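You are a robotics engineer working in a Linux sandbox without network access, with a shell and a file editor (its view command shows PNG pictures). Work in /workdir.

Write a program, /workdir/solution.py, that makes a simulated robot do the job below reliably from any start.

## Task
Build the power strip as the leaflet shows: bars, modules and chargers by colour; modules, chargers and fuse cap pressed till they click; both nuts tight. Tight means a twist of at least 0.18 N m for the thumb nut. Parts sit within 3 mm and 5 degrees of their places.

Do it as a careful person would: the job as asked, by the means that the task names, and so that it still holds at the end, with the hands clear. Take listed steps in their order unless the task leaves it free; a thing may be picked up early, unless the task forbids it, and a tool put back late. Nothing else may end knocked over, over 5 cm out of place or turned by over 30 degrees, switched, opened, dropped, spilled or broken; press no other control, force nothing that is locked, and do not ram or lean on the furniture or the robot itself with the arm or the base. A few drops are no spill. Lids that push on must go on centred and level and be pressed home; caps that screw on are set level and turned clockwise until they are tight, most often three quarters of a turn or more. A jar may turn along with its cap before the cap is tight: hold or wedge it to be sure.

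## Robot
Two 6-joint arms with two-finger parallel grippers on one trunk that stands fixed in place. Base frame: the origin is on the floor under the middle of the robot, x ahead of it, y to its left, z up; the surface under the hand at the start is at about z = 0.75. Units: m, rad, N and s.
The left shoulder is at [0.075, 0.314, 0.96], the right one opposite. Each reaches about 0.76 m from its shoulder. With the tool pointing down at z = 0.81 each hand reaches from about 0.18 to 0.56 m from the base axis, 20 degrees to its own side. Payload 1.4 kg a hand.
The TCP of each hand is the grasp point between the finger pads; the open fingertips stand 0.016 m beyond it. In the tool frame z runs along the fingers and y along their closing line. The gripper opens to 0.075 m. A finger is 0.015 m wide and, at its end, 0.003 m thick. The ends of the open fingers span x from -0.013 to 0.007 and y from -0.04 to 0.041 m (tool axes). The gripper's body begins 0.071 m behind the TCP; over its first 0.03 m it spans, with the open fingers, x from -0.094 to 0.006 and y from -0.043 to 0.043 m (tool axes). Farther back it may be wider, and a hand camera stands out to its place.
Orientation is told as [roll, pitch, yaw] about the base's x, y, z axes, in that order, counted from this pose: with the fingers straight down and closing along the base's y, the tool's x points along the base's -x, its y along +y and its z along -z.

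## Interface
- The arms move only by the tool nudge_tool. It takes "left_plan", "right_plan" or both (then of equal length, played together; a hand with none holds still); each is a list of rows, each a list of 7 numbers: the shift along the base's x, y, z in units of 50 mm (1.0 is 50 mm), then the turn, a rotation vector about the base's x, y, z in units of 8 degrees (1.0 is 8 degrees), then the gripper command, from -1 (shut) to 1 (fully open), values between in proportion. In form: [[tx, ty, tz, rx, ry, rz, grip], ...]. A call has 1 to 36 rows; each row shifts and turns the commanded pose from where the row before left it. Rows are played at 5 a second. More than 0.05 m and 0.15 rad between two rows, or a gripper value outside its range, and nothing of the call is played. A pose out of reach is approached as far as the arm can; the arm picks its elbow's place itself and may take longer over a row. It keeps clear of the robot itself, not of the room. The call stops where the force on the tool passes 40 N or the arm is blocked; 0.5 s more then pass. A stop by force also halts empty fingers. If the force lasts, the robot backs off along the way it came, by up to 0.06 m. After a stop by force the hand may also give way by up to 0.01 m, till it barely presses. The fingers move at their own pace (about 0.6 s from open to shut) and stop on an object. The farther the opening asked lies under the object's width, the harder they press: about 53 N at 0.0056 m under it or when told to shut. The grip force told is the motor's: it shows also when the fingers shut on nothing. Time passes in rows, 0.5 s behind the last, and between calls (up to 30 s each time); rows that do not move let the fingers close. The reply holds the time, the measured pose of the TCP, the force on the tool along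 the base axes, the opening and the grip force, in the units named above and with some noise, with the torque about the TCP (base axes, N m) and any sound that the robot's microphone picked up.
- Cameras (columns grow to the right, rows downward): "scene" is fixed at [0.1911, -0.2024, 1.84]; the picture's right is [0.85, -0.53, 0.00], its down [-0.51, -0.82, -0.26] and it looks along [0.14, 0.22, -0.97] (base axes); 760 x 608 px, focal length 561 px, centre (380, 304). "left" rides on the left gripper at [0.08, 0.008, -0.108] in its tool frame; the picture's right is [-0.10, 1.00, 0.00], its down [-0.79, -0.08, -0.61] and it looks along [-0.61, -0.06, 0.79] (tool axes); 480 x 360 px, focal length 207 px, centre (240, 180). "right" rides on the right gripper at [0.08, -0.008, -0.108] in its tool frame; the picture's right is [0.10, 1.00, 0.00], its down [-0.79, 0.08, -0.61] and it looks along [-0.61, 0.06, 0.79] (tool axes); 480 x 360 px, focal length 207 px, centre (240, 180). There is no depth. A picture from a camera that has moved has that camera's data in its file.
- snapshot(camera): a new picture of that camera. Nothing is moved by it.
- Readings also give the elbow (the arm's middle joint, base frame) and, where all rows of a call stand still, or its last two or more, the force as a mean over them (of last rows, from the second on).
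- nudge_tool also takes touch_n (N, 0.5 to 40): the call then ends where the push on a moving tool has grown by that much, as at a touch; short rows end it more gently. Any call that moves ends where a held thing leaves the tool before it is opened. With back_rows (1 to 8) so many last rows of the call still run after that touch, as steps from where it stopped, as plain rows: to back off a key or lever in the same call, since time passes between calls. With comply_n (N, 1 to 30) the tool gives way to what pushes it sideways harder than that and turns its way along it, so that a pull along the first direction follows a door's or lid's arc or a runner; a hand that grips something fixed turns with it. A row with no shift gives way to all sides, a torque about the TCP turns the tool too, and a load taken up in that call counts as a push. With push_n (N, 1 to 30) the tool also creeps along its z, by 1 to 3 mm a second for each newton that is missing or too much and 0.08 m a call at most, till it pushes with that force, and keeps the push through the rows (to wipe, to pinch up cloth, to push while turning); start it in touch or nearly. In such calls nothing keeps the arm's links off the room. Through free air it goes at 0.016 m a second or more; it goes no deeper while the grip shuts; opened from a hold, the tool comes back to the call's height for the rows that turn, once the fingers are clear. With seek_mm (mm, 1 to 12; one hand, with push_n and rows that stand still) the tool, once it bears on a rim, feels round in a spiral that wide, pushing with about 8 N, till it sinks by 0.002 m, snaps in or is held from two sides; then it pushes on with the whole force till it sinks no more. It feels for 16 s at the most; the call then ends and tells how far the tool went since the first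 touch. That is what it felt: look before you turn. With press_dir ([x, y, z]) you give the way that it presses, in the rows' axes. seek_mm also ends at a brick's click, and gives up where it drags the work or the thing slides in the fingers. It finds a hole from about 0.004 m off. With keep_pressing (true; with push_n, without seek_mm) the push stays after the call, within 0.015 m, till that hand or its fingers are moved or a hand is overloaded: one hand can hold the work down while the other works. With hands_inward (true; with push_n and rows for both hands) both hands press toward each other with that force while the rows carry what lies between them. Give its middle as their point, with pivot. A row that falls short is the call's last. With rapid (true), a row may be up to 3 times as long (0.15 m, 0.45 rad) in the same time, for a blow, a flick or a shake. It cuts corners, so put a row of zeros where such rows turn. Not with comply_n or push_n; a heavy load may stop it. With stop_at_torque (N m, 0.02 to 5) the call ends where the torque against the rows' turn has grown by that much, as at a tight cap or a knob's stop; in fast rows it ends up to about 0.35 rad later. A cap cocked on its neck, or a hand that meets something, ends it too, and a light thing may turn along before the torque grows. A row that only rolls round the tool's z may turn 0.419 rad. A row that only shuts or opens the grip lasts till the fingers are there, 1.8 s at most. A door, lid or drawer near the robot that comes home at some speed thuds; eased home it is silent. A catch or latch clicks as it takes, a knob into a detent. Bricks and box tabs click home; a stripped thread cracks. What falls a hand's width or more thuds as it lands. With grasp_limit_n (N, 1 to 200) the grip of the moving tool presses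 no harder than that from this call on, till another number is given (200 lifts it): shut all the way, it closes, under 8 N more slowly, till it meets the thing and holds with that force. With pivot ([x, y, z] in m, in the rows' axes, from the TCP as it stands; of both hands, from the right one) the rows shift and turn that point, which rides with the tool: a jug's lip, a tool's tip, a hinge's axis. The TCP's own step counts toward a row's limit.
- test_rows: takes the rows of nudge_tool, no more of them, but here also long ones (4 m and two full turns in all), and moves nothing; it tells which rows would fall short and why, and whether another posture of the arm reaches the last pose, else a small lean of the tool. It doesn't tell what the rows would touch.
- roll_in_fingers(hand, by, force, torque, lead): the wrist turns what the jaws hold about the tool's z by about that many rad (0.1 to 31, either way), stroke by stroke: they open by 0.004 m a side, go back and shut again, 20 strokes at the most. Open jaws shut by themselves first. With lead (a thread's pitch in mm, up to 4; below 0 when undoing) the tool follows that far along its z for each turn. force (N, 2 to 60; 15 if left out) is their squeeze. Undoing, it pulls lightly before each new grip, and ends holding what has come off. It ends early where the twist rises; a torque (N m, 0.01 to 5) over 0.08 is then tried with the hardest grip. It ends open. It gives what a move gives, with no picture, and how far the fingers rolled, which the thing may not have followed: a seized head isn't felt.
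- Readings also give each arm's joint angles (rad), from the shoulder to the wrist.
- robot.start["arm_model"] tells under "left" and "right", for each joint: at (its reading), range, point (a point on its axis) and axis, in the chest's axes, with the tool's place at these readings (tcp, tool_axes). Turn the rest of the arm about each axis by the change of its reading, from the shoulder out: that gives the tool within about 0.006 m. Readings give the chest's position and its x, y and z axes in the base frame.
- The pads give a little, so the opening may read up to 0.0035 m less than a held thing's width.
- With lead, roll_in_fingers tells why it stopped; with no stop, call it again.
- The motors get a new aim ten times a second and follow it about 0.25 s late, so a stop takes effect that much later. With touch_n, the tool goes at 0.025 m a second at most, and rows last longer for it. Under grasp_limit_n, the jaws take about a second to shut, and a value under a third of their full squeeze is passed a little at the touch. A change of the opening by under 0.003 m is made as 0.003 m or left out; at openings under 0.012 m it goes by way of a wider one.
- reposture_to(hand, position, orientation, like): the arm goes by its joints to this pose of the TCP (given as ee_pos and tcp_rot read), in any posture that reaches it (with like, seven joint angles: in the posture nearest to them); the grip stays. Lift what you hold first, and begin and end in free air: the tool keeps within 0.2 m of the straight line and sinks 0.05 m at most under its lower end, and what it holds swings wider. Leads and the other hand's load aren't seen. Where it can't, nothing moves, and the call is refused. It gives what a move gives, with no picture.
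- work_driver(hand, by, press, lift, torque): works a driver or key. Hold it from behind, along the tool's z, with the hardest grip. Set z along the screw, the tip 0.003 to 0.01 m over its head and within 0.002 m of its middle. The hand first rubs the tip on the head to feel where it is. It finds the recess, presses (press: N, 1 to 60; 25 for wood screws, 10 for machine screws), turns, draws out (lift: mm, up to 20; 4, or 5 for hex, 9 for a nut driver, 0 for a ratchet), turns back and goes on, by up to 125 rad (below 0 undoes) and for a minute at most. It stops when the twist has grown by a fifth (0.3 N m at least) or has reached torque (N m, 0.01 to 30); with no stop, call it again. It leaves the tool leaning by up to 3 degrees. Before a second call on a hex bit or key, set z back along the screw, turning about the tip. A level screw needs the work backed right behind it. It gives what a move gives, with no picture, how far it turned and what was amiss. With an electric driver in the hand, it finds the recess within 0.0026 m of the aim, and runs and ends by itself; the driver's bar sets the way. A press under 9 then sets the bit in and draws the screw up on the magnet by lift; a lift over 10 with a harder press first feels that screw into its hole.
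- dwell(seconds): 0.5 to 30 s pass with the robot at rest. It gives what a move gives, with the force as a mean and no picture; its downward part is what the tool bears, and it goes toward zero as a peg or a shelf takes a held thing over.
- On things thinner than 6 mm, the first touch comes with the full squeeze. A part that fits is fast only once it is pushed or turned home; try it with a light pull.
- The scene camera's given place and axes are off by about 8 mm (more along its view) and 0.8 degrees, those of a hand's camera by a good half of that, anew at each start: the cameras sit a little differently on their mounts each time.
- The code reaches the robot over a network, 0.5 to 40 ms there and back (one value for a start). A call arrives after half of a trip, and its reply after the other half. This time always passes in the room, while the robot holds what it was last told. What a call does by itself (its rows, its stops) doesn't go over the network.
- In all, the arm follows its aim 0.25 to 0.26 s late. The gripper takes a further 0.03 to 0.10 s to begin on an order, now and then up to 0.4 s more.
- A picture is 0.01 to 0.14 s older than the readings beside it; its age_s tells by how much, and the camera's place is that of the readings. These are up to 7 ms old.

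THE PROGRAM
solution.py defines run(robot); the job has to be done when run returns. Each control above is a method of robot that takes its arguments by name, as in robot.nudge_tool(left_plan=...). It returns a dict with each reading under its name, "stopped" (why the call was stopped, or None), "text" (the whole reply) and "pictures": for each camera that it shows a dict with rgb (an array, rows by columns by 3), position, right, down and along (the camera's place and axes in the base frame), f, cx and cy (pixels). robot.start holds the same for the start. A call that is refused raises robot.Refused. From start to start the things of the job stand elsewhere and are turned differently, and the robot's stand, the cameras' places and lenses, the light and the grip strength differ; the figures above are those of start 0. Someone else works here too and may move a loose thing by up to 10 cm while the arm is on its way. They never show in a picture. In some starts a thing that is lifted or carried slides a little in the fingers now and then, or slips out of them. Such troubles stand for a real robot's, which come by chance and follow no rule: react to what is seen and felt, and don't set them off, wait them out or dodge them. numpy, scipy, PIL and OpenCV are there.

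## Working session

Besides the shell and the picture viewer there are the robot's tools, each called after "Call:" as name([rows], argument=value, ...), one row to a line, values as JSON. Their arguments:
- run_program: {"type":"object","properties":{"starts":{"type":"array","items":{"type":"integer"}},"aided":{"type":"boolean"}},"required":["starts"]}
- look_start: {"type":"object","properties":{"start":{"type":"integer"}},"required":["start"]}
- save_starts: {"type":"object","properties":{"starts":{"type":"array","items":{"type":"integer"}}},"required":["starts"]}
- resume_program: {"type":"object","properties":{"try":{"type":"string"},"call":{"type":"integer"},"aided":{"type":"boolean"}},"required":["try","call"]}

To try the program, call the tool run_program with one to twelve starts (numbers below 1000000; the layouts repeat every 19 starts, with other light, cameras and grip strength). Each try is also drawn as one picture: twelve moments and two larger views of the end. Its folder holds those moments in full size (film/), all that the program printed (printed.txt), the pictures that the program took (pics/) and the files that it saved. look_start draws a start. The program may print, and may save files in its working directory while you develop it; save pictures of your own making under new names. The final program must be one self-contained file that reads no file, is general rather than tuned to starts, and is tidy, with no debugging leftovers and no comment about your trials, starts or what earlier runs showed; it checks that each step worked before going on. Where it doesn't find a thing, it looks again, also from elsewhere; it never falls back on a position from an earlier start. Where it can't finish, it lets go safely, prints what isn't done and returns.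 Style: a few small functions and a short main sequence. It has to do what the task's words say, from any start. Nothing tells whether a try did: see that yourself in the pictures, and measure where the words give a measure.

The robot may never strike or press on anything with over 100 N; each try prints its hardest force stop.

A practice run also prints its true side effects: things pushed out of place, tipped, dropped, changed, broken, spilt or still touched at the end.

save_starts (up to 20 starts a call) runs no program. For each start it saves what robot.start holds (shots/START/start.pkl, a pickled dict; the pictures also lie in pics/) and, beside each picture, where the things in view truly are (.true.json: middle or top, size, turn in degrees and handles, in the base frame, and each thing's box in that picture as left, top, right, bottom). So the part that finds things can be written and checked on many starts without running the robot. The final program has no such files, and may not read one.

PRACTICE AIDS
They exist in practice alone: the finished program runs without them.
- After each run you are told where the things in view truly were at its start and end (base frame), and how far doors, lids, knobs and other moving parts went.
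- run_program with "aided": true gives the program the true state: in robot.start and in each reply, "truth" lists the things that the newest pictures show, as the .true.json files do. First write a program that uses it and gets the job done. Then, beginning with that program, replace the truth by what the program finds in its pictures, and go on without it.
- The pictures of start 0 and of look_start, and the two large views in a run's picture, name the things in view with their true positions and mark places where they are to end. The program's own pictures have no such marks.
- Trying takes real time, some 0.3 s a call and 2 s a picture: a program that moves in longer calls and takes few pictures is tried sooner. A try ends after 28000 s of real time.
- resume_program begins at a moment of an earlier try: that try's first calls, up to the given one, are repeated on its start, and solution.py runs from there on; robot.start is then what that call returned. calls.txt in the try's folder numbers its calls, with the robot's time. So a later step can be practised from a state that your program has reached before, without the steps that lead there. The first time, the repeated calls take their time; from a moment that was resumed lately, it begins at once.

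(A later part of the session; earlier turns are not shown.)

```bash
cd /workdir; ./sm 065 | sed -E 's/; the commanded pose is now th[e ]*//g; s/:s22//g'
```

```text
== 259 L12 #1243: broBA:h1 greBA bluBA:h1 DE blaMO greMO whiMO redMO bluMO greMO endBL endBL facPL:h1 thuNU:24/0.04 thuNU:24/-0.07 FU fusCA:s14 whiCH redCH bluCH
== 260 L13 #1475: broBA greBA bluBA DE blaMO:h3 greMO:s14 whiMO:s14 redMO:s14 bluMO greMO endBL endBL facPL:h1 thuNU:24/-0.04 thuNU:24/-0.08 FU:h1 fusCA:h3:s14 whiCH:h1 redCH:h4:NOSNAP:h4:NOSNAP:h2:s29 bluCH:h2
== 261 L14 #1319: broBA greBA bluBA DE:h1 blaMO greMO {#326 5 (left hand): the held thing left the tool} <<grey module: the arm was stopped >>:s14 whiMO:h4:[-2. -0.2 2.6 0.1 1. -0.1] redMO:s14 bluMO greMO {#546 24 (left hand): the held thing left the tool} <<green module: the arm was stopped >> endBL endBL facPL thuNU:23/0.01 thuNU:h1:24/-0.01 FU:h1 fusCA:h2 whiCH redCH bluCH
== 262 L15 #1362: broBA greBA bluBA DE blaMO greMO whiMO {#340 9 (left hand): the held thing left the tool} <<white module: the arm was stopped >> {#369 15 (left hand): the held thing left the tool} <<white module: the arm was stopped >> {#399 10 (left hand): the held thing left the tool} <<white module: the arm was stopped >> redMO bluMO greMO endBL endBL facPL:h1 thuNU:h1:24/0.06 thuNU:23/-0.05 FU fusCA:h3:s14 whiCH redCH bluCH:h1
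== 263 L16 #1304: broBA greBA:h1 bluBA <<blue bar: the hand cannot get there >> DE blaMO greMO whiMO redMO bluMO {#447 7 (left hand): the held thing left the tool} <<blue module: the arm was stopped >> greMO endBL endBL facPL thuNU:24/-0.02 thuNU:h1:23/-0.03 FU fusCA whiCH redCH:h4:s29 bluCH
== 264 L17 #1338: broBA greBA bluBA DE blaMO <<black module: it is not where it was >> greMO whiMO redMO bluMO greMO endBL endBL facPL thuNU:23/-0.05 thuNU:23/-0.05 FU:h2 fusCA whiCH:h1 redCH:h8 bluCH
== 265 L18 #1219: broBA greBA bluBA DE blaMO greMO whiMO redMO <<red module: it is not where it was >> bluMO greMO endBL endBL facPL thuNU:23/0.02 thuNU:24/0.07 FU fusCA:h1:s14 whiCH redCH:h1 bluCH
== 266 L0 #1271: broBA greBA:h1 bluBA DE blaMO greMO:s14 whiMO redMO bluMO greMO endBL endBL facPL thuNU:24/0.1 thuNU:23/0.13 FU fusCA:h3 whiCH:[ 3.5 0.3 -2.1 0.6 -1.6 -0.5] redCH bluCH <<blue charger: the hand cannot get there >>:h2
== 267 L1 #1287: broBA greBA:[ 0.2 -0.1 -0.2 0.6 -4.2 0.3] bluBA DE blaMO:s14 greMO whiMO redMO {#398 7 (left hand): the arm was blockedmeasured }:NOSNAP {#424 7 (left hand): the arm was blockedmeasured }:h2:NOSNAP:h2 bluMO greMO endBL:h1 endBL facPL thuNU:h1:23/0.06 thuNU:24/-0.05 FU fusCA:s14 whiCH {#1163 7 (right hand): the held thing left the tool} <<white charger: the arm was stopped >> redCH bluCH
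== 268 L2 #1304: broBA:h2 greBA bluBA DE blaMO greMO whiMO redMO bluMO greMO endBL endBL facPL thuNU:24/0.09 thuNU:23/-0.09 FU fusCA:h3 whiCH <<white charger: the hand cannot get there >>:h2 redCH:h1 bluCH:h1
```

```bash
cd /workdir && ls && df -h . | tail -1 && cat src/z_final.py && wc -l src/*
```

```text
ba.pkl
ba.py
build.py
dims.json
e1.py
e2.py
e3.py
e4.py
e5.py
e6.py
e7.py
ed.py
exp
fing.pkl
fing.py
gl
ins.py
lay.py
lg
lib.py
log.txt
models.py
mv.py
pics
pl.py
res.pkl
rp.py
runs
sh.py
shots
sm
solution.py
sr.py
src
st
start0
t1.py
t10.py
t11.py
t12.py
t13.py
t14.py
t15.py
t16.py
t17.py
t18.py
t19.py
t2.py
t20.py
t21.py
t22.py
t23.py
t24.py
t25.py
t26.py
t27.py
t28.py
t3.py
t30.py
t31.py
t32.py
t33.py
t34.py
t35.py
t36.py
t37.py
t38.py
t39.py
t4.py
t40.py
t41.py
t42.py
t43.py
t44.py
t45.py
t46.py
t47.py
t48.py
t49.py
t5.py
t50.py
t51.py
t52.py
t53.py
t54.py
t55.py
t56.py
t57.py
t58.py
t59.py
t6.py
t60.py
t61.py
t62.py
t63.py
t64.py
t65.py
t66.py
t67.py
t68.py
t69.py
t7.py
t70.py
t71.py
t72.py
t73.py
t74.py
t75.py
t76.py
t8.py
t80.py
t81.py
t82.py
t83.py
t84.py
t85.py
t86.py
t87.py
t9.py
tr.py
v
/dev/vda        252G   31G   51G  39% /
def run(robot):
    rig = Rig(robot)
    steps = leaflet_steps(rig) if attempt(rig, take_stock) else []
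    if steps and all(attempt(rig, install_next, steps) for _ in range(len(steps))):
        print("The power strip is built.")
    else:
        print("Not done:", ", ".join(part.name for part, _ in steps) or "the whole power strip")
    if not attempt(rig, withdraw):
        print("Not done: the hands are not clear")
   113 src/a_geo.py
    73 src/b_shape.py
   109 src/c_parts.py
   185 src/d_view.py
    72 src/dbg.py
   149 src/e_arm.py
   166 src/f_world.py
   109 src/g_motion.py
   251 src/h_find.py
   213 src/i_plan.py
   113 src/j_survey.py
   568 src/k_skills.py
    63 src/y_job.py
     9 src/z_final.py
    11 src/z_main.py
  2204 total
```

```bash
cd /workdir && grep -n -i -E "blocked|NOSNAP|Trouble" runs/065_start267/printed.txt | head -30; echo; sed -n 385,430p runs/065_start267/calls.txt | cut -c1-220
```

```text
1:Trouble: white charger: the arm was stopped

385 492.4 s snapshot
386 492.9 s snapshot
387 494.5 s nudge_tool
388 494.6 s snapshot
389 495.1 s snapshot
390 496.5 s nudge_tool
391 496.5 s snapshot
392 497.1 s snapshot
393 498.3 s nudge_tool
394 501.2 s nudge_tool
395 503.6 s nudge_tool
396 505.8 s nudge_tool
397 508.2 s nudge_tool
398 509.2 s nudge_tool
399 510.1 s nudge_tool
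400 511.3 s nudge_tool
401 512.4 s nudge_tool
402 512.5 s snapshot
403 513.0 s snapshot
404 514.4 s nudge_tool
405 514.4 s snapshot
406 514.9 s snapshot
407 516.3 s nudge_tool
408 516.4 s snapshot
409 516.9 s snapshot
410 518.2 s nudge_tool
411 518.3 s snapshot
412 518.8 s snapshot
413 520.2 s nudge_tool
414 520.2 s snapshot
415 520.8 s snapshot
416 522.2 s nudge_tool
417 522.2 s snapshot
418 522.8 s snapshot
419 524.0 s nudge_tool
420 527.1 s nudge_tool
421 529.5 s nudge_tool
422 531.6 s nudge_tool
423 534.0 s nudge_tool
424 535.0 s nudge_tool
425 536.0 s nudge_tool
426 537.1 s nudge_tool
427 538.3 s nudge_tool
428 538.3 s snapshot
429 538.8 s snapshot
430 540.2 s nudge_tool
```

```bash
cd /workdir && cat src/k_skills.py
```

```text
# ---------------------------------------------------------------- picking up and setting down

def backed(hand, height):
    """A tool pose drawn up along the fingers' faces."""
    return moved(hand, unit(Z - hand[2, 1] * hand[:3, 1]) * height)


def park(rig, arm):
    if not arm.held and size(gap(arm.where(), lookout(arm, *PARKED))[:3]) > 0.04:
        rig.follow(arm, route(rig.world, arm, lookout(arm, *PARKED)))


def travel(rig, arm, T):
    park(rig, rig.other(arm))
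    rig.follow(arm, route(rig.world, arm, T), rest=2)


def distance(part, point):
    inside = apply(inv(part.where()), point)
    return size(inside - np.clip(inside, part.shape.low, part.shape.high))


def slips(part, eye=None):
    """How a part may have moved since it was last seen: it slides down and swings between the fingers, or is nudged on the table.

    Left out is what this eye could not tell: a hand sees its own bar edge on, the other one sees small parts
    from too far, and a shaded bar shows no ends."""
    if not isinstance(part.parent, Arm):
        return [] if part.parent else [np.diag(doubt((4, 4, 0), (0, 0, 1.5 if part.long else 6)) ** 2)]
    slide = np.r_[part.parent.where()[2, :3] * [4 * MM, 0, 4 * MM], 0, 0, 0]
    swing = carried(PAD, part.local)[:, 4] * 6 * DEG
    if eye and (part.kind == "bar" if eye is part.parent else not part.long):
        return []
    if part.shape is SHADED_BAR:
        return [np.diag(doubt(0.2, 0.2) ** 2) + np.outer(swing, swing) / 4]
    return [np.diag(doubt((2 if part.long else 0.8, 0.3, 1.5), 0.5) ** 2) + np.outer(slide, slide) + np.outer(swing, swing)]


def look(rig, arm, *wanted):
    """Measures the wanted things and those near a hand in a new picture. Gives those that are where they should be.

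    The fuse is too slim to be told from the fingers that hold it."""
    view, world = rig.view(arm), rig.world
    near = [p for p in world.parts if p.kind != "leaflet" and not (p.kind == "fuse" and p is arm.held)
            and (p in wanted or distance(p, arm.where()[:3, 3]) < 0.08)]
    for part in near:
        if part.shape is SHADED_BAR and part.parent is rig.other(arm):
            world.loosen(part, slips(part)[0] / 16)
    seen = [p for p in sorted(near, key=lambda p: p is not arm.held) if (world.see(arm, view, p, slips(p, arm)) or 0) >= p.proof]
    return seen + [part.parent for part in seen]


def screened(arm):
    """Tells whether the robot's chest is in the way of a hand's camera."""
    return overhang(apply(arm.where(), SIGHT_LINE)) > 0.012


def sunk(world, part):
    """A part's pose, lowered onto whatever lies under it."""
    return raised(part.where(), -max(Relief(world, [part]).room(part.where()[None], part.shape.points, 0)[0], 0))


def view_from(rig, arm, T):
    arm.opening = OPEN
    travel(rig, arm, T)
    return rig.view(arm)


def examine(rig, part, record=0.6):
    """Looks at a dropped part from near by and from three sides. Tells whether it is there."""
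    world, place, views = rig.world, apply(part.where(), part.shape.middle), []
    for side in (-80, 0, 80):
        posts = np.array([hand_pose(place + Z * height, side + yaw, pitch) @ shifted(z=-30)
                          for height in (0.03, 0.06) for yaw in (-25, 0, 25) for pitch in (-15, 5, 25, 45)])
        costs = hand_costs(rig.arms, Relief(world), raised(posts, -0.01), 0.06) + 50 * posts[:, 2, 3]
        if np.isfinite(costs.min()):
            views.append(view_from(rig, rig.arms[costs.min(1).argmin()], posts[costs.min(0).argmin()]))
    part.inspected, record = True, record - 0.15 * (part.kind == "fuse")
    with world.looking_back():
        return not views or settle_on(world, views, part, with_tumbles(world, views, part, [(part.where(), doubt(2, 3))]), record)


def find_again(rig, part):
    """Looks for a part around where it was last, then from ever more places. After many failures it may lie on its side."""
    last, views = sunk(rig.world, part), []
    posts = [(arm, lookout(arm, *place)) for arm in rig.arms for place in other_lookouts()]
    posts.sort(key=lambda post: size(post[1][:3, 3] - last[:3, 3]))
    part.shape, part.inspected = SHAPES[part.name], False
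    part.dropped = (part.dropped or len(part.failed) > 2) and last[0, 3] > 0 and not part.long
    for group, reach, record in ((posts[:4], 0.16, 0.6), (posts[4:8], 0.3, 0.55), (posts[8:], 0.3 if part.dropped else 2, 0.4)):
        views += [view_from(rig, *post) for post in sorted(group, key=lambda post: post[0].side)]
        if identify(rig, views, part, size(GRID - last[:2, 3]) < reach, [(last, doubt(mm, mm)) for mm in (2, 5, 10)]):
            if part.parent or not part.dropped or examine(rig, part, record):
                return
    part.parent, part.local = None, last
    raise Trouble("it was not found")


def inspect(rig, arm, part):
    """Makes sure, from near by, that a part on its side does not lie the other way round."""
    part.inspected, before = True, part.where()
    if before[2, 2] < 0.5 and not part.long:
        guesses = [(T, lying_doubt(part, 4, 4)) for T in lookalikes(part, before)]
        views, known = [rig.view(arm)], rig.world.saved()
        if settle_on(rig.world, views, part, guesses) and size(gap(part.where(), before)[3:]) > 1:
            raise Trouble("it lies another way round")
        rig.world.restore(known)


def check_markings(rig, arm, module):
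    """Makes sure that a module does not stand a quarter turn from how it was thought to."""
    view, T = rig.view(arm), inv(arm.where() @ arm.mount) @ module.where()
    if markings(view, module.shape, T @ turned(Z, 90)) > markings(view, module.shape, T) + 0.1:
        module.local = module.local @ turned(Z, 90)
        raise Trouble("it stands another way round")


def gape(world, part, hand, width):
    """How far the fingers can open around a part."""
    relief = Relief(world, [part])
    fitting = [extra for extra, margin in GAPES if relief.room(hand[None], fingers_at(width + extra), margin)[0] > 0]
    return min(width + max(fitting, default=GAPES[-1][0] + MM), OPEN)


def let_go(rig, arm, part):
    arm.held = None
    rig.ease(arm)
    rig.grip(arm, gape(rig.world, part, arm.where(), arm.width + MM))
    rig.line(arm, backed(arm.where(), 0.045))


def approach(rig, arm, part, grasp, width):
    """Brings the open fingers around a part, looking at it on the way. The nearer finger keeps close to a flat bar's edge."""
    tips = apply(part.where() @ grasp, fingers_at(width + 0.025))[:, 2].min()
    clear = apply(part.where(), part.shape.corners)[:, 2].max() - tips + 6 * MM
    arm.opening = min(width + 0.025, OPEN)
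    above = backed(part.where() @ grasp, clear + 0.02)
    travel(rig, arm, moved(above, X * overhang(apply(above, SIGHT_LINE))))
    if not part.inspected:
        inspect(rig, arm, part)
    for _ in range(2):
        if part not in look(rig, arm, part) and not screened(arm):
            rig.world.forget(part)
            raise Trouble("it is not where it was")
        if part.kind == "module" and not part.fallen():
            check_markings(rig, arm, part)
        arm.opening = gape(rig.world, part, part.where() @ grasp, width)
        hand = moved(part.where() @ grasp, X * (arm.opening / 2 - 12 * MM) * (width == BAR_HEIGHT))
        rig.reach(arm, backed(hand, clear), 1.5 * MM)
    rig.reach(arm, hand, (2.5 if part.kind == "bar" else 1.2) * MM)
    if clear < 11 * MM:
        rig.line(arm, hand, press=3, learn=0)
        if width == BAR_HEIGHT and arm.where()[0, 3] > hand[0, 3] + 2 * MM:
            raise Trouble("a finger has come down on it")


def holds(arm):
    return arm.held and arm.width > max(arm.held_width - 5 * MM, 0.8 * MM)


def lever_out(rig, arm):
    """Levers a bar that is wedged in its rack up about its farther end, bit by bit till it lies flat between the pads."""
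    end = -np.sign(inv(arm.held.local)[0, 3])
    pivot = arm.held.homes[-1] @ shifted(145 * end, 0, -9)
    hands = [pivot @ turned(Y, angle * end) @ inv(pivot) @ arm.where() for angle in np.arange(0, 19, 1.5)]
    for hand in hands:
        if arm.width > arm.held_width:
            rig.line(arm, moved(hand, X * 2 * (arm.width - arm.held_width)), 0.002, learn=0)
    rig.grip(arm, 0)
    lift(rig, arm, raised(hand, 0.01))


def lift(rig, arm, top):
    """Draws the held part up, ever harder if it sticks."""
    for pull in (0, 3, 6, 10, 15, 21):
        rig.line(arm, top, 0.006, press=-pull, learn=0)
        if arm.where()[2, 3] > top[2, 3] - 0.014:
            break
    else:
        raise Trouble("it is stuck")
    if pull:
        rig.follow(arm, [arm.q], learn=0)


def pick(rig, arm, part, taken, held, width):
    world, giver, tips = rig.world, part.parent, not np.allclose(taken, held)
    part.taken, leans = part.where() @ taken, size(gap(taken, held)[3:]) > 14 * DEG
    approach(rig, arm, part, taken @ shifted(z=-6 * leans), width)
    if leans:
        rig.line(arm, part.where() @ taken, press=2, learn=0)
    look(rig, arm); told(part)  #D
    part.homes += [part.where()] * (giver not in rig.arms)
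    for squeeze in (6,) if tips else (15, 200) if part.long and width != BAR_HEIGHT else (200,):
        rig.grip(arm, 0, squeeze)
    if not max(width - 4 * MM, MM) < arm.width < width + (6 if tips else 1.8 if part.kind == "bar" else 4) * MM:
        part.stuck += width == BAR_HEIGHT and bool(part.failed)
        raise Trouble("the fingers did not close on it")
    world.attach(part, arm, doubt((0.5, 4, 0.5), (40 if tips else 3, 1, 5)))
    world.expect(part, inv(held), doubt((50, 0.5, 50), (1, 50, 1)))
    arm.held, arm.held_width, part.shape = part, width, SHAPES[part.name]
    if giver in rig.arms:
        let_go(rig, giver, part)
    elif leans and arm.width > width:
        lever_out(rig, arm)
    else:
        lift(rig, arm, raised(arm.where(), 0.03))
    if tips:
        rig.grip(arm, 0)
    if part not in look(rig, arm, part) and not ((part.long or part.kind == "fuse" or screened(arm)) and holds(arm)):
        raise Trouble("it is not held as it should be")
    told(part); note("in hand", gap(part.local, inv(held)), arm.width)  #D


def on_free_spots(rig, part, rests):
    """Poses at which a part rests in one of these ways, where it lies or where other parts lay."""
    spots = rig.spots + [part.where()[:2, 3]] * (part.parent is None)
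    stops = np.concatenate([pose([*spot, 0]) @ turned(Z, yaw) @ rests for spot in spots for yaw in range(0, 360, 15)])
    return list(stops[Relief(rig.world, [part]).room(stops, part.shape.points[::3], 4) > -MM])


def free_stops(rig, part):
    """Poses at which a part can be left for a while; for the plate, farther out on its stand."""
    tipped = part.parent is None and part.tipped()
    if part.kind == "plate" and part.parent is None and part.where()[0, 3] < CHEST_HIGH[0] + 0.07:
        return [moved(part.where(), X * out) for out in (0.02, 0.026, 0.032)]
    if part.long or part.kind == "fuse" and not tipped:
        return []
    return on_free_spots(rig, part, [lying(part.shape, pose(axes=part.where()[:3, :3])) if tipped else usual_rests(part)[-1]])


def set_down(rig, arm, T):
    part = arm.held
    travel(rig, arm, raised(T, 0.02) @ inv(part.local))
    look(rig, arm)
    with suppress(Trouble):
        rig.reach(arm, raised(T, 5 * MM) @ inv(part.local), 1.5 * MM)
    rig.line(arm, T @ inv(part.local), 0.004, press=1.5, learn=0)
    part.shape = SHAPES[part.name]
    rig.world.put(part, None, T, lying_doubt(part, 3, 4))
    let_go(rig, arm, part)


def shove(rig, arm, part, grasp):
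    """Pushes a flat bar a little away from the robot, clear of any low thing on which the nearer finger would stand."""
    approach(rig, arm, part, grasp, BAR_HEIGHT)
    start = arm.where()
    outward = start[:3, 1] * np.sign(start[0, 1]) * [1, 1, 0]
    for way in np.arange(12, 50, 4) * MM:
        rig.follow(arm, [arm.joints_for(moved(start, outward * way))], press=1.5, learn=0)
        pushed = max(gap(arm.where(), start)[:3] @ outward - (arm.width - BAR_HEIGHT) / 2, 0)
        if pushed > 6 * MM:
            break
    rig.world.put(part, None, moved(part.where(), outward * pushed * 0.8), lying_doubt(part, 4, 4))
    rig.follow(arm, [arm.q], press=1.5, learn=0)


def offer(rig, part):
    """Lifts a bar that lies flat by its edges and holds it up tilted, so that the other hand can take it by its faces."""
    T = part.where()
    side = 1 if T[1, 3] > 0 else -1
    lying_ahead = turned(Z, 90 * np.sign(T[1, 0]) - heading(T[:3, 0])) @ pose(axes=T[:3, :3])
    meeting = pose([0.35, -0.06 * side, 0.87]) @ turned(Z, -50 * side) @ turned(Y, -45) @ lying_ahead
    arm, grasp, _ = cheapest_way(rig.world, part, Grasps(part, [45 * side * np.sign(T[1, 0])]), [meeting], [])
    if not part.homes and T[0, 3] < 0.57:
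        shove(rig, arm, part, grasp[0])
    pick(rig, arm, part, *grasp)
    travel(rig, arm, meeting @ inv(part.local))
    return Grasps(part, [-10 * side * np.sign(T[1, 0])])


LEANS = np.array([hand_pose(Z * 0, 0, pitch) for pitch in range(-40, 56, 5)])


def put_away(rig, arm):
    """Sets the held part down where it came from or on a free spot: upright, or else so that it can be taken to be turned on."""
    part, stands, relief = arm.held, arm.held.kind in FALLEN_HOLDS, Relief(rig.world, [arm.held])
    tilted = on_free_spots(rig, part, [lying(part.shape, lean @ part.local) for lean in LEANS]) if stands else []
    alike = [other for other in rig.kit if other is part or other.fitted and other.kind == part.kind == "bar"]
    homes = [home for other in alike for home in other.homes]
    stops = np.array([*homes, *free_stops(rig, part), *tilted])
    hands, tilts = stops @ inv(part.local), stands * tilt(stops)
    costs = hand_costs([arm], relief, hands, arm.width, 0.02)[0] + 0.3 * tilts
    again = [hand_costs(rig.arms, relief, hands[tilts > 55] @ PAD @ turned(Y, pitch) @ inv(PAD), arm.width, 0.045)
             for pitch in (-65, 65)]
    costs[tilts > 55] += np.min(again, (0, 1)).clip(0, 15)
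    set_down(rig, arm, stops[costs.argmin()] if np.isfinite(costs.min()) else sunk(rig.world, part))


def turn_up(rig, part):
    """Takes up a fallen part, turns it as near to upright as the hand can, and lets it tip the rest of the way."""
    grasps = Grasps(part)
    grasps.costs += 0.6 * tilt(LEANS[:, None] @ np.linalg.inv(grasps.held)).min(0)
    arm, grasp, _ = cheapest_way(rig.world, part, grasps, [part.where()], [])
    pick(rig, arm, part, *grasp)
    put_away(rig, arm)
    note("TURNED", part.name, tilt(part.where()))  #D
    if not examine(rig, part):
        find_again(rig, part)


def roomiest_step(relief, part):
    """The short step over the table that frees a part best and brings it within easier reach."""
    steps, lowest = np.c_[disc(0.05), np.zeros((16, 4))], apply(part.where(), part.shape.corners)[:, 2].min()
    ends = [many_moved(raised(part.where(), TABLE - lowest), steps * share) for share in (0.5, 1)]
    crowding = sum(relief.room(end, part.shape.points, margin) < -4 * MM for end in ends for margin in (0, 4, 7, 12, 18))
    return steps[np.argmin(crowding + 300 * (ends[1][:, 0, 3] - 0.42) ** 2 + RANDOM.random(len(steps)))]


def drag(rig, part):
    """Draws a part that no hand can take aside, with the shut fingertips pressed on its top."""
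    relief, above = Relief(rig.world, [part]), pose(apply(part.where(), part.shape.middle) + Z) @ DOWN
    top, step = above[:3, 3] - Z * part.shape.cast(inv(above) @ part.where(), Z[None])[0], roomiest_step(relief, part)
    hands = np.array([hand_pose(top, yaw, pitch) @ shifted(z=-16) for yaw in range(-120, 121, 15) for pitch in range(0, 56, 5)])
    costs = hand_costs(rig.arms, relief, hands, 0, 0.02)
    if np.isfinite(costs.min()):
        arm, hand = rig.arms[costs.min(1).argmin()], hands[costs.min(0).argmin()]
        arm.opening = 0
        travel(rig, arm, raised(hand, 0.02))
        rig.reach(arm, raised(hand, 0.01), 2 * MM)
        for T in (hand, moved(hand, step)):
            rig.line(arm, T, 0.004, press=3, learn=0)
        part.parent, part.local = None, moved(part.where(), step)
        rig.line(arm, raised(arm.where(), 0.03))
        find_again(rig, part)


def lose(rig, part):
    """Notes that a part has left the hand. Right over its seat it has dropped into it; else it has to be looked for."""
    if part.seat is not None and size(offset(rig, part, part.seat)[:3] * [1, 1, 0.1]) < 4 * MM:
        _, _, depth, pushes = FITS[part.kind]
        return rig.world.put(part, rig.chassis, raised(part.seat, depth * MM * (len(pushes) > 1)), doubt((1, 1, 3), 2))
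    part.dropped = True
    rig.world.attach(part, None, doubt(1, 1))
    rig.world.forget(part)


def measure_held(rig, arm):
    """Measures the held part anew; a small one that does not show has slid far down."""
    part = arm.held
    part.shape = SHAPES[part.name]
    rig.world.attach(part, arm, slips(part)[0] * part.long)
    if part not in look(rig, arm, part) and not (part.long or part.kind == "fuse"):
        rig.world.put(part, arm, inv(arm.where()) @ raised(part.where(), -0.014), slips(part)[0])
        look(rig, arm, part)


def free_hands(rig, for_good=False):
    """Empties the hands after trouble; a part that cannot be left on the table is kept for another try at its seat."""
    for arm in rig.arms:
        part = arm.held
        if holds(arm):
            measure_held(rig, arm)
            if for_good or part.seat is None or free_stops(rig, part) or part.kind == "bar" and len(part.failed) % 3 == 0:
                put_away(rig, arm)
        elif part or arm.opening == 0:
            if part:
                lose(rig, part)
            let_go(rig, arm, part)


# ---------------------------------------------------------------- putting in place

# For each kind: its height in place, how far above that it meets a rim, and is past it (mm), and the pushes that seat it (N).
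CLICK = [14, 22, 29, 34, 34]
TIGHT = 0.36
FITS = {"bar": (17, 20, 4, [5]), "deck": (28, 41, 31, [4]), "module": (33.1, 4, 3, CLICK), "block": (33, 36, 28, [4]),
        "plate": (53, 16, 3, [6]), "nut": (63, 6, 3, [2]), "fuse": (49, 16, 14.5, [14, 22, 30, 30]), "cap": (61, 12, 2.8, CLICK),
        "charger": (61.4, 16, 13, CLICK)}


def seats(part, end=0):
    """The poses on the chassis at which a part is in its place."""
    colour = "black" if part.kind in ("fuse", "cap") else part.name.split()[0]
    x, y = (0, BARS[colour]) if part.kind == "bar" else (BAYS.get(colour, end * STUD), 0)
    yaws = range(0, 360, {"deck": 360, "nut": 15, "fuse": 15, "cap": 15}.get(part.kind, 180))
    rolls = (0, 180) if part.kind == "bar" else (0,)
    return [shifted(x, y, FITS[part.kind][0]) @ turned(Z, yaw) @ turned(X, roll) for yaw in yaws for roll in rolls]


def offset(rig, part, seat):
    return gap(inv(rig.chassis.where()) @ part.where(), seat)


def holding_at(rig, part, seat, step):
    """The tool pose that holds a part this step away from its seat."""
    return rig.chassis.where() @ moved(seat, np.array(step)) @ inv(part.local)


def post_watcher(rig, arm, part, seat):
    """Brings the free hand's camera to where it sees a part go into its seat from the side."""
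    place, worker = (rig.chassis.where() @ seat)[:3, 3], apply(holding_at(rig, part, seat, Z * 0), BULK_POINTS)
    y = arm.side * max(place[1] * arm.side + (0.22 if part.long else 0.17), (worker[:, 1] * arm.side).max() + 0.125, -0.02)
    arm.opening = 0.02
    posts = np.array([hand_pose([place[0] + 0.03 - pitch * 2 * MM, y, 0.89], -10 * arm.side, pitch) for pitch in (5, 15, 25, 35)])
    travel(rig, arm, posts[reach_costs(arm, posts).argmin()])
    return arm


def watch_strip(rig, eyes, part):
    """Measures a part over the strip, and makes sure that the strip is where it was, or finds where it has been moved."""
    before = rig.world.saved()
    for spread in (0, 10, 30, 60):
        rig.world.loosen(rig.chassis, doubt((spread, spread, 0), (0, 0, spread / 10)))
        if all(rig.chassis in look(rig, eye, part, rig.chassis) for eye in eyes[::-1]):
            return
        rig.world.restore(before)
    if not any(rig.chassis in look(rig, eye, rig.chassis) for eye in eyes):
        raise Trouble("the chassis is not where it was")


def height_over(rig, part, seat):
    """How far a part's higher end is over its seat."""
    step = offset(rig, part, seat)
    return step[2] + abs(step[4]) * 0.135 * part.long


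def astray(rig, part, seat):
    """How far a part's farther end is beside its seat."""
    step = np.abs(offset(rig, part, seat))
    return step[1] + step[5] * 0.135 * part.long


def press_home(rig, arm, eyes, seat, pushes):
    """Pushes the held part down ever harder. Tells whether it snapped in or, if it is not meant to, got all the way down."""
    rig.line(arm, holding_at(rig, arm.held, seat, Z * 0), 0.005, press=1, learn=0)
    note("  off", offset(rig, arm.held, seat))  #D
    for push in pushes:
        if rig.follow(arm, [arm.q], rest=3, press=push, learn=0) or "snap" in rig.heard:
            break
    lowest = height_over(rig, arm.held, seat)
    for ease in (3, 0.5)[push < 10:]:
        rig.follow(arm, [arm.q], press=ease, learn=0)
    rebound = max(height_over(rig, arm.held, seat) - lowest, 0) * (arm.held.kind == "bar")
    rig.world.loosen(rig.chassis, doubt((1, 1, 0), (0, 0, 0.3)))
    for eye in eyes * (pushes is not CLICK):
        look(rig, eye, arm.held, rig.chassis)
    note("PRESSED", "snap" in rig.heard, push, offset(rig, arm.held, seat))  #D
    return "snap" in rig.heard if pushes is CLICK else height_over(rig, arm.held, seat) - rebound < 4 * MM


def shake(rig, arm, start):
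    """Rubs a part that is caught on the studs to and fro, in ever new directions, while it presses lightly."""
    angles = start + np.arange(7) * 154 * DEG
    rig.follow(arm, [arm.q + arm.strain(4 * np.r_[np.cos(a), np.sin(a), 0, 0, 0, 0]) for a in angles] + [arm.q], press=2, learn=0)
    rig.world.loosen(rig.chassis, doubt((1, 1, 0), (0, 0, 0.3)))


def search_step(rig, part, misses):
    """Where to try after so many misses: along a spiral that is as wide as the part's place is uncertain."""
    slopes = rig.world.relative(part, rig.chassis)[1][:2]
    stride = np.linalg.cholesky(slopes @ rig.world.cov @ slopes.T / 6 + np.eye(2) * (0.35 * MM) ** 2)
    return stride @ [np.cos(2.4 * misses), np.sin(2.4 * misses)] * np.sqrt(max(misses - 1, 0) * (1 + len(part.failed)))


def work_in(rig, arm, eyes, seat):
    """Lowers the held part into its seat; where it lands on a rim, it is lifted and tried at a new spot."""
    part, misses, stalls, last = arm.held, 0, 0, np.inf
    _, rim, depth, pushes = FITS[part.kind]
    hosts = [p for p in rig.kit if p.kind == "module" and p.fitted and abs(p.seat[0, 3] - seat[0, 3]) < part.shape.high[0]]
    seat = moved(seat, sum([offset(rig, host, host.seat)[:3] / len(hosts) for host in hosts], Z * 0) * [1, 1, 0])
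    while misses < 14:
        felt = height_over(rig, part, seat)
        for eye in eyes:
            look(rig, eye, part, rig.chassis, *hosts)
        height = height_over(rig, part, seat)
        stalls = 0 if max(felt, height) < last - MM else stalls + 1
        inside = height < depth * MM or "snap" in rig.heard
        if inside and press_home(rig, arm, eyes, seat, pushes):
            return
        blocked = bool(inside or stalls > 1 or stalls and arm.force[2] > 1.8)
        misses, depth = misses + blocked, max(height / MM - 1, 3 * (pushes is not CLICK)) if inside else depth + 0.3 * blocked
        if blocked and part.kind == "bar" and height > 15 * MM:
            seat = moved(seat, X * np.clip(offset(rig, part, seat)[4] / DEG * 3, -1.7, 1.7) * MM)
        rise = 5 * MM if blocked else -max((4 + 3 * stalls) * MM, 0.6 * (height - rim * MM))
        aside = search_step(rig, part, misses)
        if blocked and part.kind == "plate" and height < 13 * MM and misses % 4:
            shake(rig, arm, misses)
        else:
            rig.follow(arm, arm.joints_for([holding_at(rig, part, seat, [*aside, height + rise * share]) for share in (0.5, 1)]),
                       learn=0.5 if height + rise > (rim + 2) * MM else np.array([0.4, 0.4, 0, 0, 0, 0.4]) * (not stalls))
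        last = np.inf if blocked else height
        note("  off", round(height * 1e3, 1), offset(rig, part, seat), aside * 1e3, blocked, arm.force)  #D
    raise Trouble("it does not go in")


def sits(rig, eyes, part, seat):
    """Tells whether a part that has been let go shows in its seat."""
    if part.kind == "fuse":
        rig.world.put(part, rig.chassis, seat, doubt(1, 2))
    seen = any([part in look(rig, eye, part) for eye in eyes])
    note("PLACED", part.name, seen, offset(rig, part, seat)); told(part); told(rig.chassis)  #D
    off = np.hypot(astray(rig, part, seat), 0.75 * offset(rig, part, seat)[2])
    return seen and off < (2.4 if part.kind == "bar" else 3.3) * MM


def fit(rig, arm, part, seat):
    """Puts the held part into its seat, lets go, and checks that it has stayed there."""
    inject(rig, arm, part, holding_at(rig, part, seat, Z * (FITS[part.kind][1] + 25) * MM))  #D
    travel(rig, arm, holding_at(rig, part, seat, Z * (FITS[part.kind][1] + 25) * MM))
    eyes, rig.heard = [arm, post_watcher(rig, rig.other(arm), part, seat)], ""
    keep("over " + part.name, rig)  #D
    watch_strip(rig, eyes, part)
    if part.kind == "bar":
        part.shape, part.measured_in = SHADED_BAR, None
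    work_in(rig, arm, eyes, seat)
    if part.kind == "bar" and astray(rig, part, seat) > 2 * MM:
        raise Trouble("it has missed its clips")
    part.fitted = FITS[part.kind][3] is CLICK
    rig.world.attach(part, rig.chassis, doubt(1.5, 2))
    let_go(rig, arm, part)
    if not (sits(rig, eyes, part, seat) or part.fitted):
        raise Trouble("it does not sit in its place")
    spins = part.kind in ("nut", "fuse", "cap")
    rig.world.expect(part, seat, doubt(1, (0.3, 0.3, 30)) if spins else doubt((1, 0.8, 0.3), (0.3, 0.3, 1)))
    part.fitted = True


def twist_home(rig, arm):
    """Twists ever harder; tells whether what is held withstands the twist of a tight nut."""
    for twist in np.arange(0.5, 1.5, 0.1):
        rig.follow(arm, [arm.q], rest=2, press=2, twist=twist, learn=0)
        if arm.torque[2] > TIGHT:
            return True
    return False


def tighten(rig, nut):
    """Screws a nut down by quarter turns till it is tight."""
    stroke = np.array([turned(Z, -angle) for angle in np.arange(0, 106, 7.5)])
    grasps = np.array([shifted(z=8) @ turned(Z, yaw) @ turned(Y, -pitch) @ DOWN @ inv(PAD)
                       for yaw in np.arange(22.5, 360, 45) for pitch in range(-10, 41, 5)])
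    costs = np.array([reach_costs(arm, nut.where() @ stroke[:, None] @ grasps, 0.01).clip(0, 99).mean(0) for arm in rig.arms])
    arm, grasp = rig.arms[costs.min(1).argmin()], grasps[costs.min(0).argmin()]
    approach(rig, arm, nut, grasp, 26.4 * MM)
    joints, opening = arm.joints_for(nut.where() @ stroke[:13] @ grasp), arm.opening
    rig.world.put(nut, rig.chassis, raised(nut.seat, -5.5 * MM), doubt((0.5, 0.5, 2), (0.3, 0.3, 15)))
    for _ in range(50):
        rig.grip(arm, 0)
        nut.strokes += 1
        if rig.follow(arm, joints[1:], press=2, learn=0, stop_at_torque=0.15) and twist_home(rig, arm):
            rig.follow(arm, [arm.q], learn=0)
            note("TIGHT", _, arm.torque[2])  #D
            if nut.strokes < 12:
                raise Trouble("it jams on its thread")
            return let_go(rig, arm, nut)
        rig.grip(arm, opening)
        rig.follow(arm, joints[size(joints - arm.q).argmin()::-1], learn=0.3)
    nut.fitted = False
    raise Trouble("it does not get tight")


def fetch(rig, part, places):
    """Takes a part up so that it can be brought to one of its places, if need be after setting it down and taking it anew."""
    part.seat, part.fitted = None, False
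    for _ in range(6):
        if part.fallen():
            turn_up(rig, part)
            continue
        grasps = offer(rig, part) if part.kind == "bar" and part.tipped() else Grasps(part)
        stops = free_stops(rig, part)
        arm, grasp, index = cheapest_way(rig.world, part, grasps, [rig.chassis.where() @ seat for seat in places], stops)
        pick(rig, arm, part, *grasp)
        if index < len(places):
            return places[index]
        set_down(rig, arm, stops[index - len(places)])
    raise Trouble("it cannot be taken the right way round")
```

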